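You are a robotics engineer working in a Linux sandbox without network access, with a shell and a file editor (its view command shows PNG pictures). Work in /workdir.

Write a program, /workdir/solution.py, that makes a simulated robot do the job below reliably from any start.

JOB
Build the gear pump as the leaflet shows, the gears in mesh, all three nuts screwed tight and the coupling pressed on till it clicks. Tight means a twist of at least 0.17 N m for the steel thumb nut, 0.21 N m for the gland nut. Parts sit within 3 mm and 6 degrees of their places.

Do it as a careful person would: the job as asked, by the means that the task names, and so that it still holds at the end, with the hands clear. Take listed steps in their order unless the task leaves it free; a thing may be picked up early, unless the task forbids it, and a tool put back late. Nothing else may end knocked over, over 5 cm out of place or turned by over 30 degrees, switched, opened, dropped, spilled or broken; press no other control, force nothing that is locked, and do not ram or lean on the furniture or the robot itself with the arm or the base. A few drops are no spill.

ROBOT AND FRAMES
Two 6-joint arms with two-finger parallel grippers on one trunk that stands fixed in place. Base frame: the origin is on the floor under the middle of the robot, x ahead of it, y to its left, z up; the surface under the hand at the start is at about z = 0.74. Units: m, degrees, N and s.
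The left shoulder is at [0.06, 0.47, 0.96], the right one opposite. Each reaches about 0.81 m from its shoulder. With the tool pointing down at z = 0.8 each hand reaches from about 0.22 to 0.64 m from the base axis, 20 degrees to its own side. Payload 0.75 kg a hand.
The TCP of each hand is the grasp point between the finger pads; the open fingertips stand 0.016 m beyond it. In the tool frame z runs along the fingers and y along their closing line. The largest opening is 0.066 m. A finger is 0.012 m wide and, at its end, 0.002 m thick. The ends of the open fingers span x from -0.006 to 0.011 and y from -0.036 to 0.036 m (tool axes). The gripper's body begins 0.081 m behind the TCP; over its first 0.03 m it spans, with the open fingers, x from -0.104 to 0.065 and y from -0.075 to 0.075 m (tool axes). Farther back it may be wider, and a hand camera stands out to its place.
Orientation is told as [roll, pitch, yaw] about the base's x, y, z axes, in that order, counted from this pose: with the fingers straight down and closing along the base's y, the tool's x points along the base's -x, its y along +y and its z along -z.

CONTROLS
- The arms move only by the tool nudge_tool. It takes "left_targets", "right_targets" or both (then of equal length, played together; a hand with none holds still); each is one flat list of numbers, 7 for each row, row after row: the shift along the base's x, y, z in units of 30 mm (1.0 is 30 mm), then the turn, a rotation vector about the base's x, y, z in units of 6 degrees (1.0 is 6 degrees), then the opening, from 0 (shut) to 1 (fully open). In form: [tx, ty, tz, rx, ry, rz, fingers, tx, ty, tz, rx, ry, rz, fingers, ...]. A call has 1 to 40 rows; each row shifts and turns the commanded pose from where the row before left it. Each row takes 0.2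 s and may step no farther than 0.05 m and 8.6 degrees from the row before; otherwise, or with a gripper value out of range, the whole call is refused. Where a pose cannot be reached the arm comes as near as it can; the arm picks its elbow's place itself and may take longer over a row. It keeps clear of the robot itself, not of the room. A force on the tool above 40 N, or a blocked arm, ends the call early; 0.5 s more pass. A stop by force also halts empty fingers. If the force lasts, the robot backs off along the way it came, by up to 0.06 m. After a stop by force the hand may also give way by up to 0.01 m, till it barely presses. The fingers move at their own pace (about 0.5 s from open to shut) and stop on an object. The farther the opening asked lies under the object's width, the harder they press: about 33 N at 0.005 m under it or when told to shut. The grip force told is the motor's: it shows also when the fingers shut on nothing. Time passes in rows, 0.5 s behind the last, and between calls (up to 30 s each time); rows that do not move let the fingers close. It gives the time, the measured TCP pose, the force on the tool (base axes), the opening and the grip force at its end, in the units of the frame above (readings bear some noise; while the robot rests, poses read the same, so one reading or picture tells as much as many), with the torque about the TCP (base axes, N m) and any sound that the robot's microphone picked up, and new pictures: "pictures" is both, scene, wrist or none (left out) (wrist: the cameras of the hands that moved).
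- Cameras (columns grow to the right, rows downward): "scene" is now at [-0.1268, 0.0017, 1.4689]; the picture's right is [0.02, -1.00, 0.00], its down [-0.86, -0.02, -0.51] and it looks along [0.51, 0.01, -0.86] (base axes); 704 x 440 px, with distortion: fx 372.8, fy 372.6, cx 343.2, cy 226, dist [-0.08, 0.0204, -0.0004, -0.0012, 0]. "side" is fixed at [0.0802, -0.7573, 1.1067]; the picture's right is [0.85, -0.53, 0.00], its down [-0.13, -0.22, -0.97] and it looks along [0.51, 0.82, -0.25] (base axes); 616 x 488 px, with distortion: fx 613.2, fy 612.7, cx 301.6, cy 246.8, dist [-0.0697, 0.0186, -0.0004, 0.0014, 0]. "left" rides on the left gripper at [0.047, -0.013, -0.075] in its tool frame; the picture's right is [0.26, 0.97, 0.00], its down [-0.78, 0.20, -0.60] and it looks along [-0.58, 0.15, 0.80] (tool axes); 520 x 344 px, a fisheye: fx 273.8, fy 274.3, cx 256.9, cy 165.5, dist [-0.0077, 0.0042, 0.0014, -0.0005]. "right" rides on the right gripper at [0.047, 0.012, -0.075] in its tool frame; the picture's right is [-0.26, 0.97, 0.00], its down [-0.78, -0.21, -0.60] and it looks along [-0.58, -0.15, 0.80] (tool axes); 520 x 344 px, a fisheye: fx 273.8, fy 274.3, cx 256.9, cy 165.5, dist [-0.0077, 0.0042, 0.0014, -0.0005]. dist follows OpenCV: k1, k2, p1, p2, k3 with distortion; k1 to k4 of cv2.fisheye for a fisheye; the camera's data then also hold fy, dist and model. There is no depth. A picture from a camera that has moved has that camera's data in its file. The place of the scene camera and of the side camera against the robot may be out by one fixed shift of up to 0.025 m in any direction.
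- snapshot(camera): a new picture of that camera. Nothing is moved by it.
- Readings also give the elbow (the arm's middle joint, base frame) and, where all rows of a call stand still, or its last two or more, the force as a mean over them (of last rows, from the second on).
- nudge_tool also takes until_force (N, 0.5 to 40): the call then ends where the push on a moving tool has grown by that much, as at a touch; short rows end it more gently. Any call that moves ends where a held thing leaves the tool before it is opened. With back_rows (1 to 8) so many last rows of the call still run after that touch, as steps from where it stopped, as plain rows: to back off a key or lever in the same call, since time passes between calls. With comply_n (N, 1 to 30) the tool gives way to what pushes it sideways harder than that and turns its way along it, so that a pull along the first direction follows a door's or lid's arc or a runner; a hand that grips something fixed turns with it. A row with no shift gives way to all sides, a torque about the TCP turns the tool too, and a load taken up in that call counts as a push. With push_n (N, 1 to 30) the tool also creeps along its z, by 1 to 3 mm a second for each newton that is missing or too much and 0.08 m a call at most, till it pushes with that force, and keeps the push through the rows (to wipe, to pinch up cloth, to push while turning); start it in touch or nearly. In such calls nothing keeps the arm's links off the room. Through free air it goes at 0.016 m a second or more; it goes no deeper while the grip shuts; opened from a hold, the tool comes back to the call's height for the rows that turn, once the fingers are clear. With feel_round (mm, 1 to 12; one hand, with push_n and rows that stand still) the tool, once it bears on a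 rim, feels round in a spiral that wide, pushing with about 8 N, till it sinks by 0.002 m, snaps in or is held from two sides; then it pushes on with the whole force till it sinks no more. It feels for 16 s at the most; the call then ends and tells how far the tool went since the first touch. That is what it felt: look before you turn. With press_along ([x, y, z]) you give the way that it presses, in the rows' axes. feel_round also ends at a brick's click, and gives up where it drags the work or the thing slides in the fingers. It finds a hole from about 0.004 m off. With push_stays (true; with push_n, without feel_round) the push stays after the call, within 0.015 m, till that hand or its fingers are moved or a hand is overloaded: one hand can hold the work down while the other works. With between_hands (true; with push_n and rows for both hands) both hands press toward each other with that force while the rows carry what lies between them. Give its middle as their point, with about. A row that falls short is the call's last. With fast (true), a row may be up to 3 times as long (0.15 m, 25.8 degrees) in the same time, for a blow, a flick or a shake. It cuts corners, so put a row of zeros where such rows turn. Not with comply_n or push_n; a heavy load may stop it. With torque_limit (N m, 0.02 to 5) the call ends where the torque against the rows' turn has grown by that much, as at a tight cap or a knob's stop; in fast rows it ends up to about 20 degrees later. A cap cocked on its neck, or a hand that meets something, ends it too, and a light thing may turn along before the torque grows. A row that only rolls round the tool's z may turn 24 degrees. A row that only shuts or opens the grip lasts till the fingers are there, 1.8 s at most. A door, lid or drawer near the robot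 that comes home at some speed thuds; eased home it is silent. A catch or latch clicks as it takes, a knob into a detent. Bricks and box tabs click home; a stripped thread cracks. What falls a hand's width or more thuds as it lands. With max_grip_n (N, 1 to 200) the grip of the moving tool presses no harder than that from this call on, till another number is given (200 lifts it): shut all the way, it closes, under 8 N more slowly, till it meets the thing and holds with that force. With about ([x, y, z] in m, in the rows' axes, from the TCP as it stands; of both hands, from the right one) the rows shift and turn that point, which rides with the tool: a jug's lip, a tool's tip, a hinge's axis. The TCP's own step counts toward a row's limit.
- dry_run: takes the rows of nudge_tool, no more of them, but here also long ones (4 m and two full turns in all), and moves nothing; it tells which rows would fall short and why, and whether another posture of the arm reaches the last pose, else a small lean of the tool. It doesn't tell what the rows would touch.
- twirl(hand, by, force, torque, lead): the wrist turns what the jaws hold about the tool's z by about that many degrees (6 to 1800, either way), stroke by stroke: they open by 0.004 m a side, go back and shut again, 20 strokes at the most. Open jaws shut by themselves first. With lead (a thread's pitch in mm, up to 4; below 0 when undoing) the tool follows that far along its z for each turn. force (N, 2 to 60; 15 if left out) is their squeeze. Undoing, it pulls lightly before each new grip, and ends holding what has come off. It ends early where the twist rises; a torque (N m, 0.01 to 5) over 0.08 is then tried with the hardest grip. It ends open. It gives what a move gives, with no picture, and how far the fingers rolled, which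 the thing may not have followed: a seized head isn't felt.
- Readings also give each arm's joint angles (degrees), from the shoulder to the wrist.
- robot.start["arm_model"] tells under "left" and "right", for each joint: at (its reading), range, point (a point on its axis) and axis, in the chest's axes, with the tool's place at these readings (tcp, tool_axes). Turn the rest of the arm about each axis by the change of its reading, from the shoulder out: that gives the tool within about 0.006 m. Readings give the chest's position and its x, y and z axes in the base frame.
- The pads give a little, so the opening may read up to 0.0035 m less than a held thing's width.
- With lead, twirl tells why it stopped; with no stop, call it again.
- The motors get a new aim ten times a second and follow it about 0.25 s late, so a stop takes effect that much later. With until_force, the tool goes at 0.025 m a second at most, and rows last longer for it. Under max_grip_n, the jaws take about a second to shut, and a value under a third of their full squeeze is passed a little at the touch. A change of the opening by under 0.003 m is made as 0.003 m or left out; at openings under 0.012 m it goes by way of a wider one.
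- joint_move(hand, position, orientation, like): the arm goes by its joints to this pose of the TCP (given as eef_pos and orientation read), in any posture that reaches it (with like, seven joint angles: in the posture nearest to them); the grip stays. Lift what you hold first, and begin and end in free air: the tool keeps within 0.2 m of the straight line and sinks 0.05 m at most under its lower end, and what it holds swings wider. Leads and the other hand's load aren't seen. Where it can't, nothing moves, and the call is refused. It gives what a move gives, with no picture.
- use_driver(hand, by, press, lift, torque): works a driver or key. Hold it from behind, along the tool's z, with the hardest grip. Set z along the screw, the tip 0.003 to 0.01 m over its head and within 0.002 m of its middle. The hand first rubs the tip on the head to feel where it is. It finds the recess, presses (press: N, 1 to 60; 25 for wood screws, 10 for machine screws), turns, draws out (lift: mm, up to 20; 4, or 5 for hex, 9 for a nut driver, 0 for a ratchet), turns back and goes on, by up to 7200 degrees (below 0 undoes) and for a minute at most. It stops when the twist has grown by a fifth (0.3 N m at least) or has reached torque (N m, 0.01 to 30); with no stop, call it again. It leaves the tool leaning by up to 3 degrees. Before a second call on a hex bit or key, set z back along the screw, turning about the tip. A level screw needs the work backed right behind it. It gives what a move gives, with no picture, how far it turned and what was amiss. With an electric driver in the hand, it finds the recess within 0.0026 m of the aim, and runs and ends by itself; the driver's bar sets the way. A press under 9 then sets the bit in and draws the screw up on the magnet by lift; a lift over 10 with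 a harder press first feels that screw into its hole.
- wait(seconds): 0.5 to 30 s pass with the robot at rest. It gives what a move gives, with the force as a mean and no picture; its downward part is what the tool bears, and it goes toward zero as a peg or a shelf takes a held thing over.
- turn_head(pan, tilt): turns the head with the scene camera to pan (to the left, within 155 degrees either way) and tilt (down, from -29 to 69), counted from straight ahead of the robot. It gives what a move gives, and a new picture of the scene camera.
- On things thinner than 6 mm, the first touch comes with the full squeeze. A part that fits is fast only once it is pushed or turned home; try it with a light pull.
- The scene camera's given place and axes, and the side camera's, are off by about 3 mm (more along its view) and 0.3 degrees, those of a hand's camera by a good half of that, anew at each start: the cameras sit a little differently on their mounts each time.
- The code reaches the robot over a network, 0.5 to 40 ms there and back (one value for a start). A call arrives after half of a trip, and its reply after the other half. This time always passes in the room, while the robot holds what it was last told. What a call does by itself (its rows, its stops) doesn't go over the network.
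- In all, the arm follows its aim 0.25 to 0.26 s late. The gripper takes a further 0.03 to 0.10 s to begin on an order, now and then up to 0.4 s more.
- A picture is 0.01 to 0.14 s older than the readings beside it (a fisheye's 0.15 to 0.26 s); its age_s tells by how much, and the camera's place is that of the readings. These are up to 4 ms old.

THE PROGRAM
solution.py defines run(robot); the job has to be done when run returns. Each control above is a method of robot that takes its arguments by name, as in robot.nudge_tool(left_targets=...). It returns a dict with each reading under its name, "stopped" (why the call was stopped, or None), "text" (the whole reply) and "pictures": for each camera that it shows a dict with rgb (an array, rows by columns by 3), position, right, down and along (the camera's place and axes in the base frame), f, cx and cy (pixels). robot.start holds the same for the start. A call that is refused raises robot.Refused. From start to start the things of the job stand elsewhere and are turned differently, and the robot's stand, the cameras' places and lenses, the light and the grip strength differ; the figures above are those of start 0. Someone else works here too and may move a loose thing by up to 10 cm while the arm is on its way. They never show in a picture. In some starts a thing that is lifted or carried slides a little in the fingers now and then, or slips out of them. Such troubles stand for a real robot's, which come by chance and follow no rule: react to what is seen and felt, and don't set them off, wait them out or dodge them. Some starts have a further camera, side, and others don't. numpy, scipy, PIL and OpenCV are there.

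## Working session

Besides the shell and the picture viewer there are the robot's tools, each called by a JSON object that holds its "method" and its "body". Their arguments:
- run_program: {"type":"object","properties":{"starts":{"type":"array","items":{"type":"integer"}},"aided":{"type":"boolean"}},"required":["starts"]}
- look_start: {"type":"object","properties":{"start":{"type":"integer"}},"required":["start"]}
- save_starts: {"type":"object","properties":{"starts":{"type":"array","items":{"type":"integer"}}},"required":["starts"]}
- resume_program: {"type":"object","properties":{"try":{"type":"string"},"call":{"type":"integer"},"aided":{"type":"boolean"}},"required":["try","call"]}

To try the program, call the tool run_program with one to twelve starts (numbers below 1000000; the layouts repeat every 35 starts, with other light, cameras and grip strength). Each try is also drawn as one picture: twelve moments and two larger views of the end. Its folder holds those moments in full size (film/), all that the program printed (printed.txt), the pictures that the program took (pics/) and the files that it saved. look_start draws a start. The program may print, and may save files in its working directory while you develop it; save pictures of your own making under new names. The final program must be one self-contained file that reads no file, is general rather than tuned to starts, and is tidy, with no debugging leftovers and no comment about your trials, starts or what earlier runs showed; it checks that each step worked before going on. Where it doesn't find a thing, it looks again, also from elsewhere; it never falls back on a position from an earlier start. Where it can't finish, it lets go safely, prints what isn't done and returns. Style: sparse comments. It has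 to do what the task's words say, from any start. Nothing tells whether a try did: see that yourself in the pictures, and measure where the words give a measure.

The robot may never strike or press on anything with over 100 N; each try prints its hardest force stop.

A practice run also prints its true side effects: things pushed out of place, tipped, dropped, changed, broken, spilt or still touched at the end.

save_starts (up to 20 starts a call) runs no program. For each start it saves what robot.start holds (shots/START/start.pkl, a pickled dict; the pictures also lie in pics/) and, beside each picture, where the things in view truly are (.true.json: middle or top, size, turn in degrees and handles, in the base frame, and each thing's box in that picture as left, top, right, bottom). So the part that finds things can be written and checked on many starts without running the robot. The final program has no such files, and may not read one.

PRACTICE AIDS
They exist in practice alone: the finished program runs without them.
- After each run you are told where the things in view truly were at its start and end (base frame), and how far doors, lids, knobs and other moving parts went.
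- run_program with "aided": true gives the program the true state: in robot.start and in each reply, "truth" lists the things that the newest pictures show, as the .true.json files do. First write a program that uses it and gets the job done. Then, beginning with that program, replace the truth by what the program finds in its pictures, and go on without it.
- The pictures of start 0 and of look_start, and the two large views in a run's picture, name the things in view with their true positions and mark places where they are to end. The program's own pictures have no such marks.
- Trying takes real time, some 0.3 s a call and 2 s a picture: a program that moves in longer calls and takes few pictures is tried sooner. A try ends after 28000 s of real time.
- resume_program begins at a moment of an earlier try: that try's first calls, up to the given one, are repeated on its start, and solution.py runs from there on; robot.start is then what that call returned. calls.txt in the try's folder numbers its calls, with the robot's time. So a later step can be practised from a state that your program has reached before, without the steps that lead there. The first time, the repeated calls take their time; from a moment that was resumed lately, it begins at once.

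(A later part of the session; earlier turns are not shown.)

View /workdir/pics/a.png

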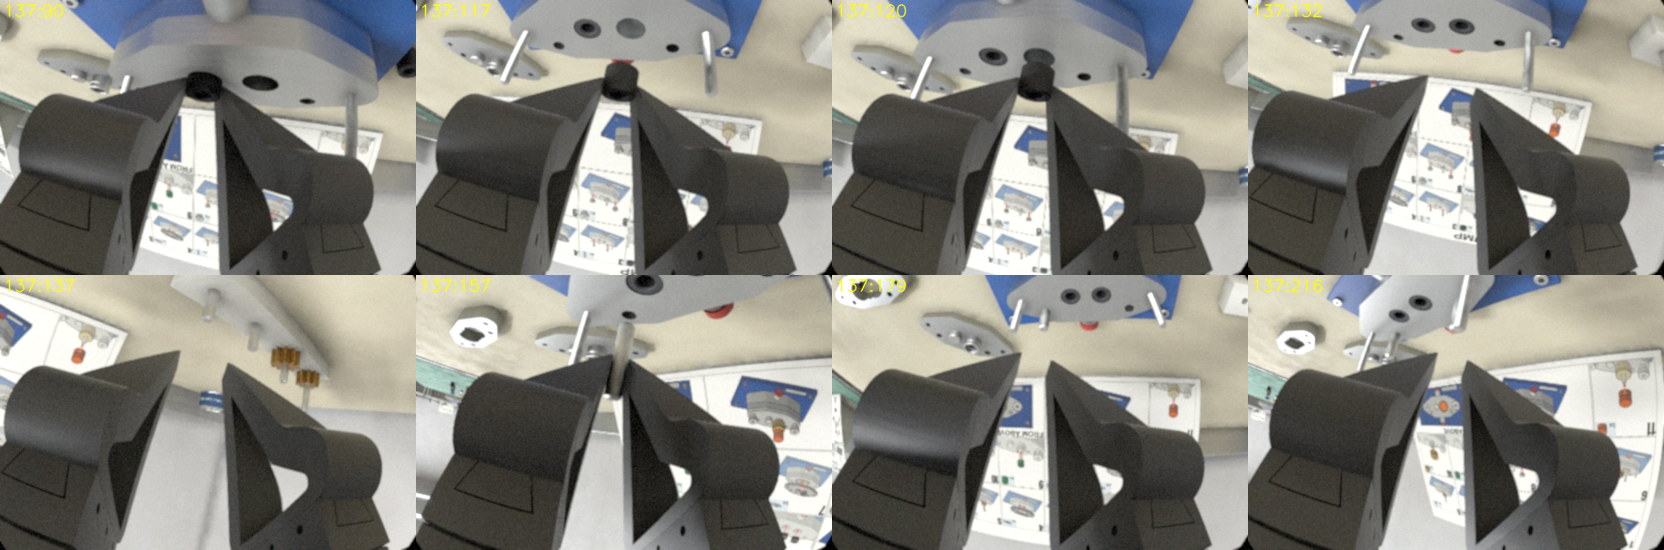

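View /workdir/pics/b.png

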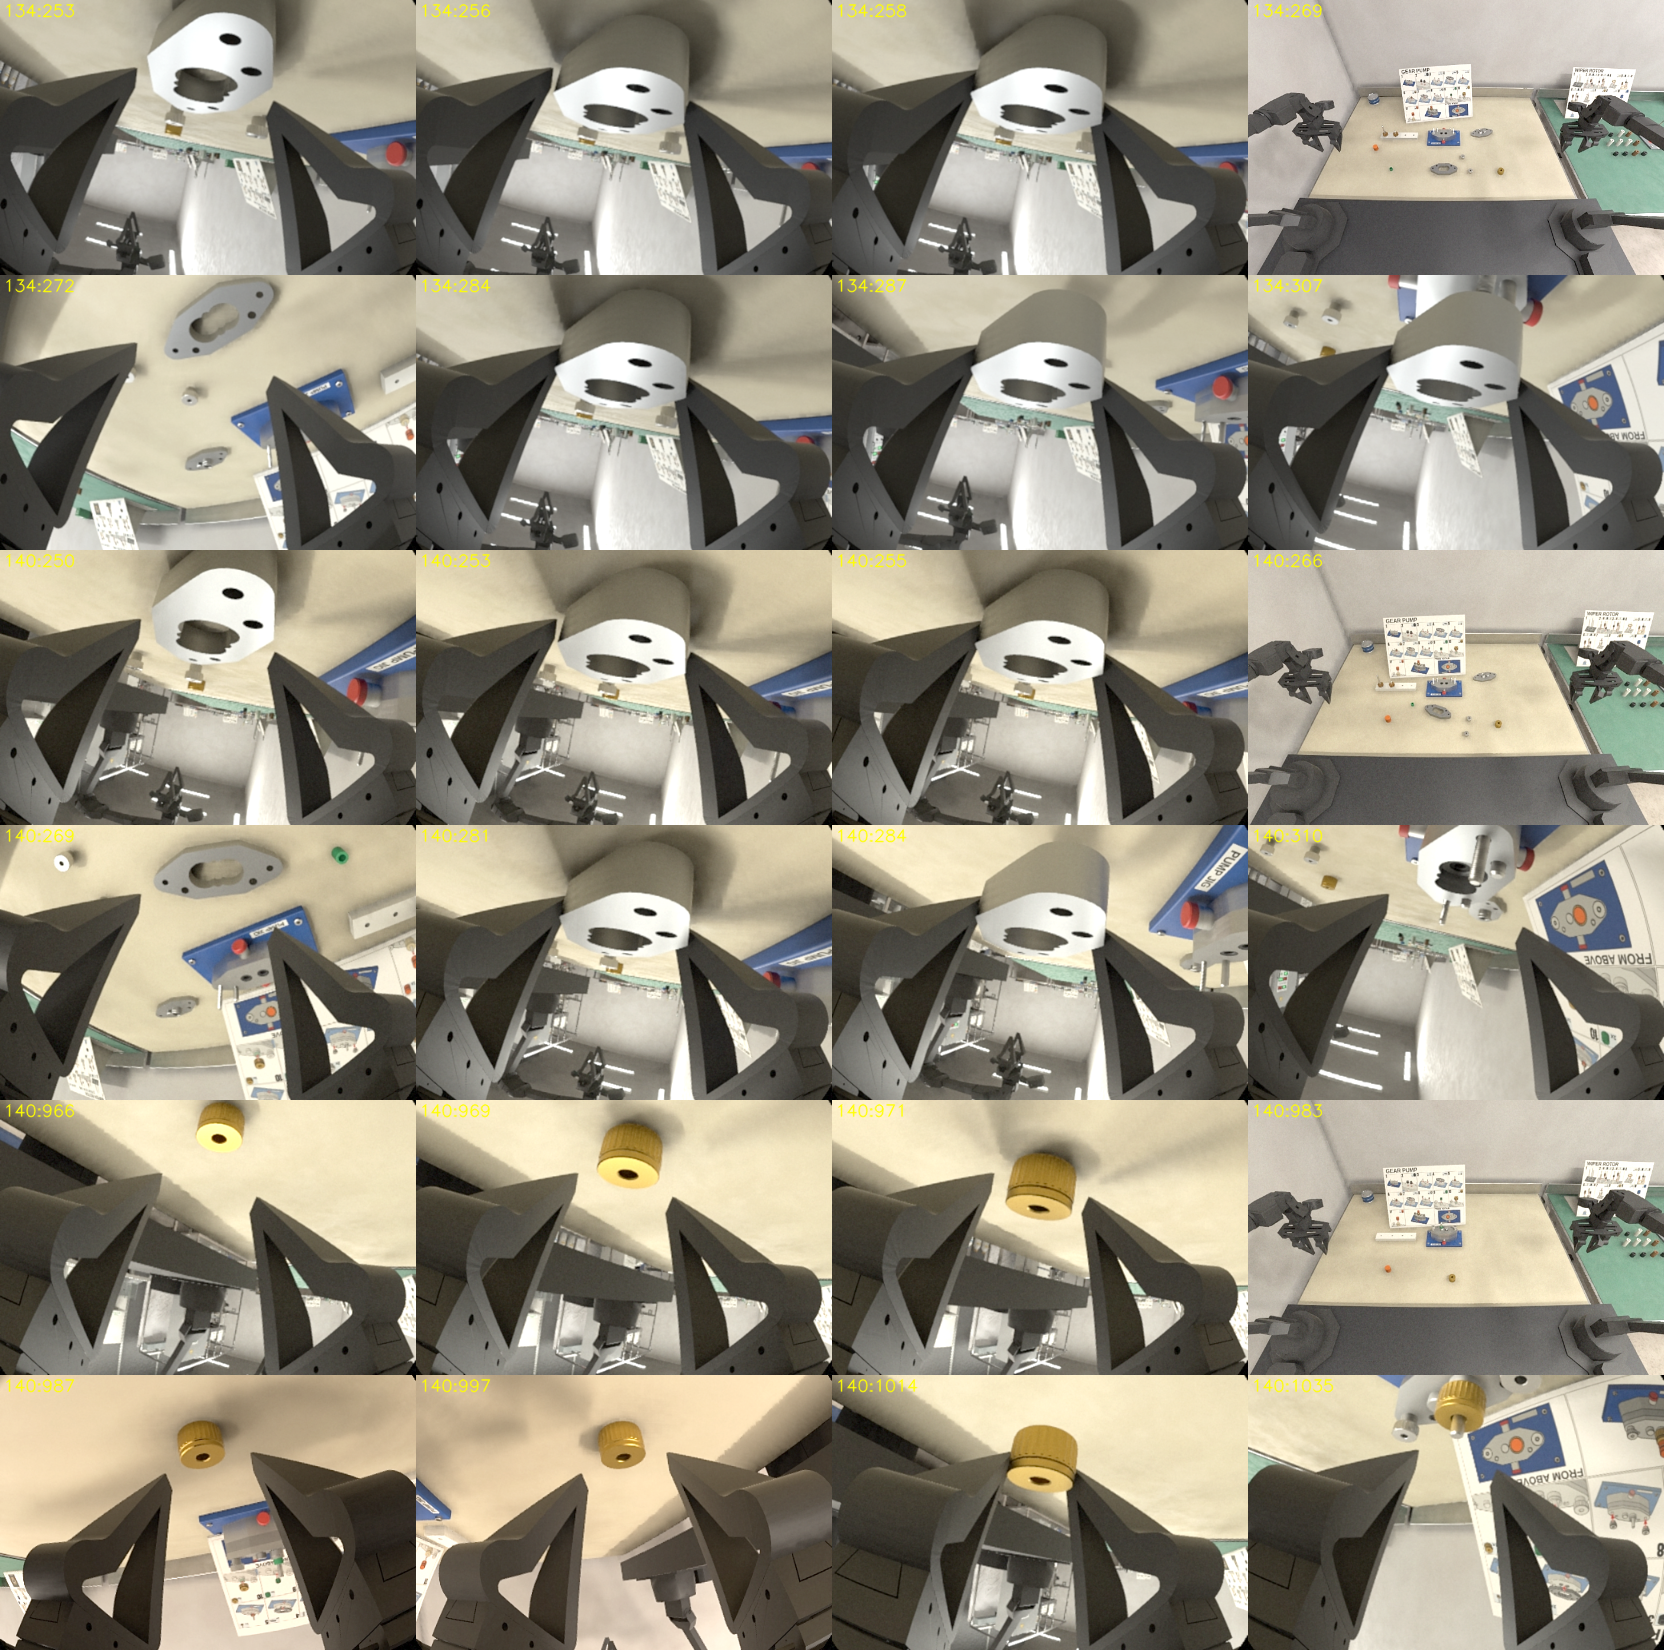

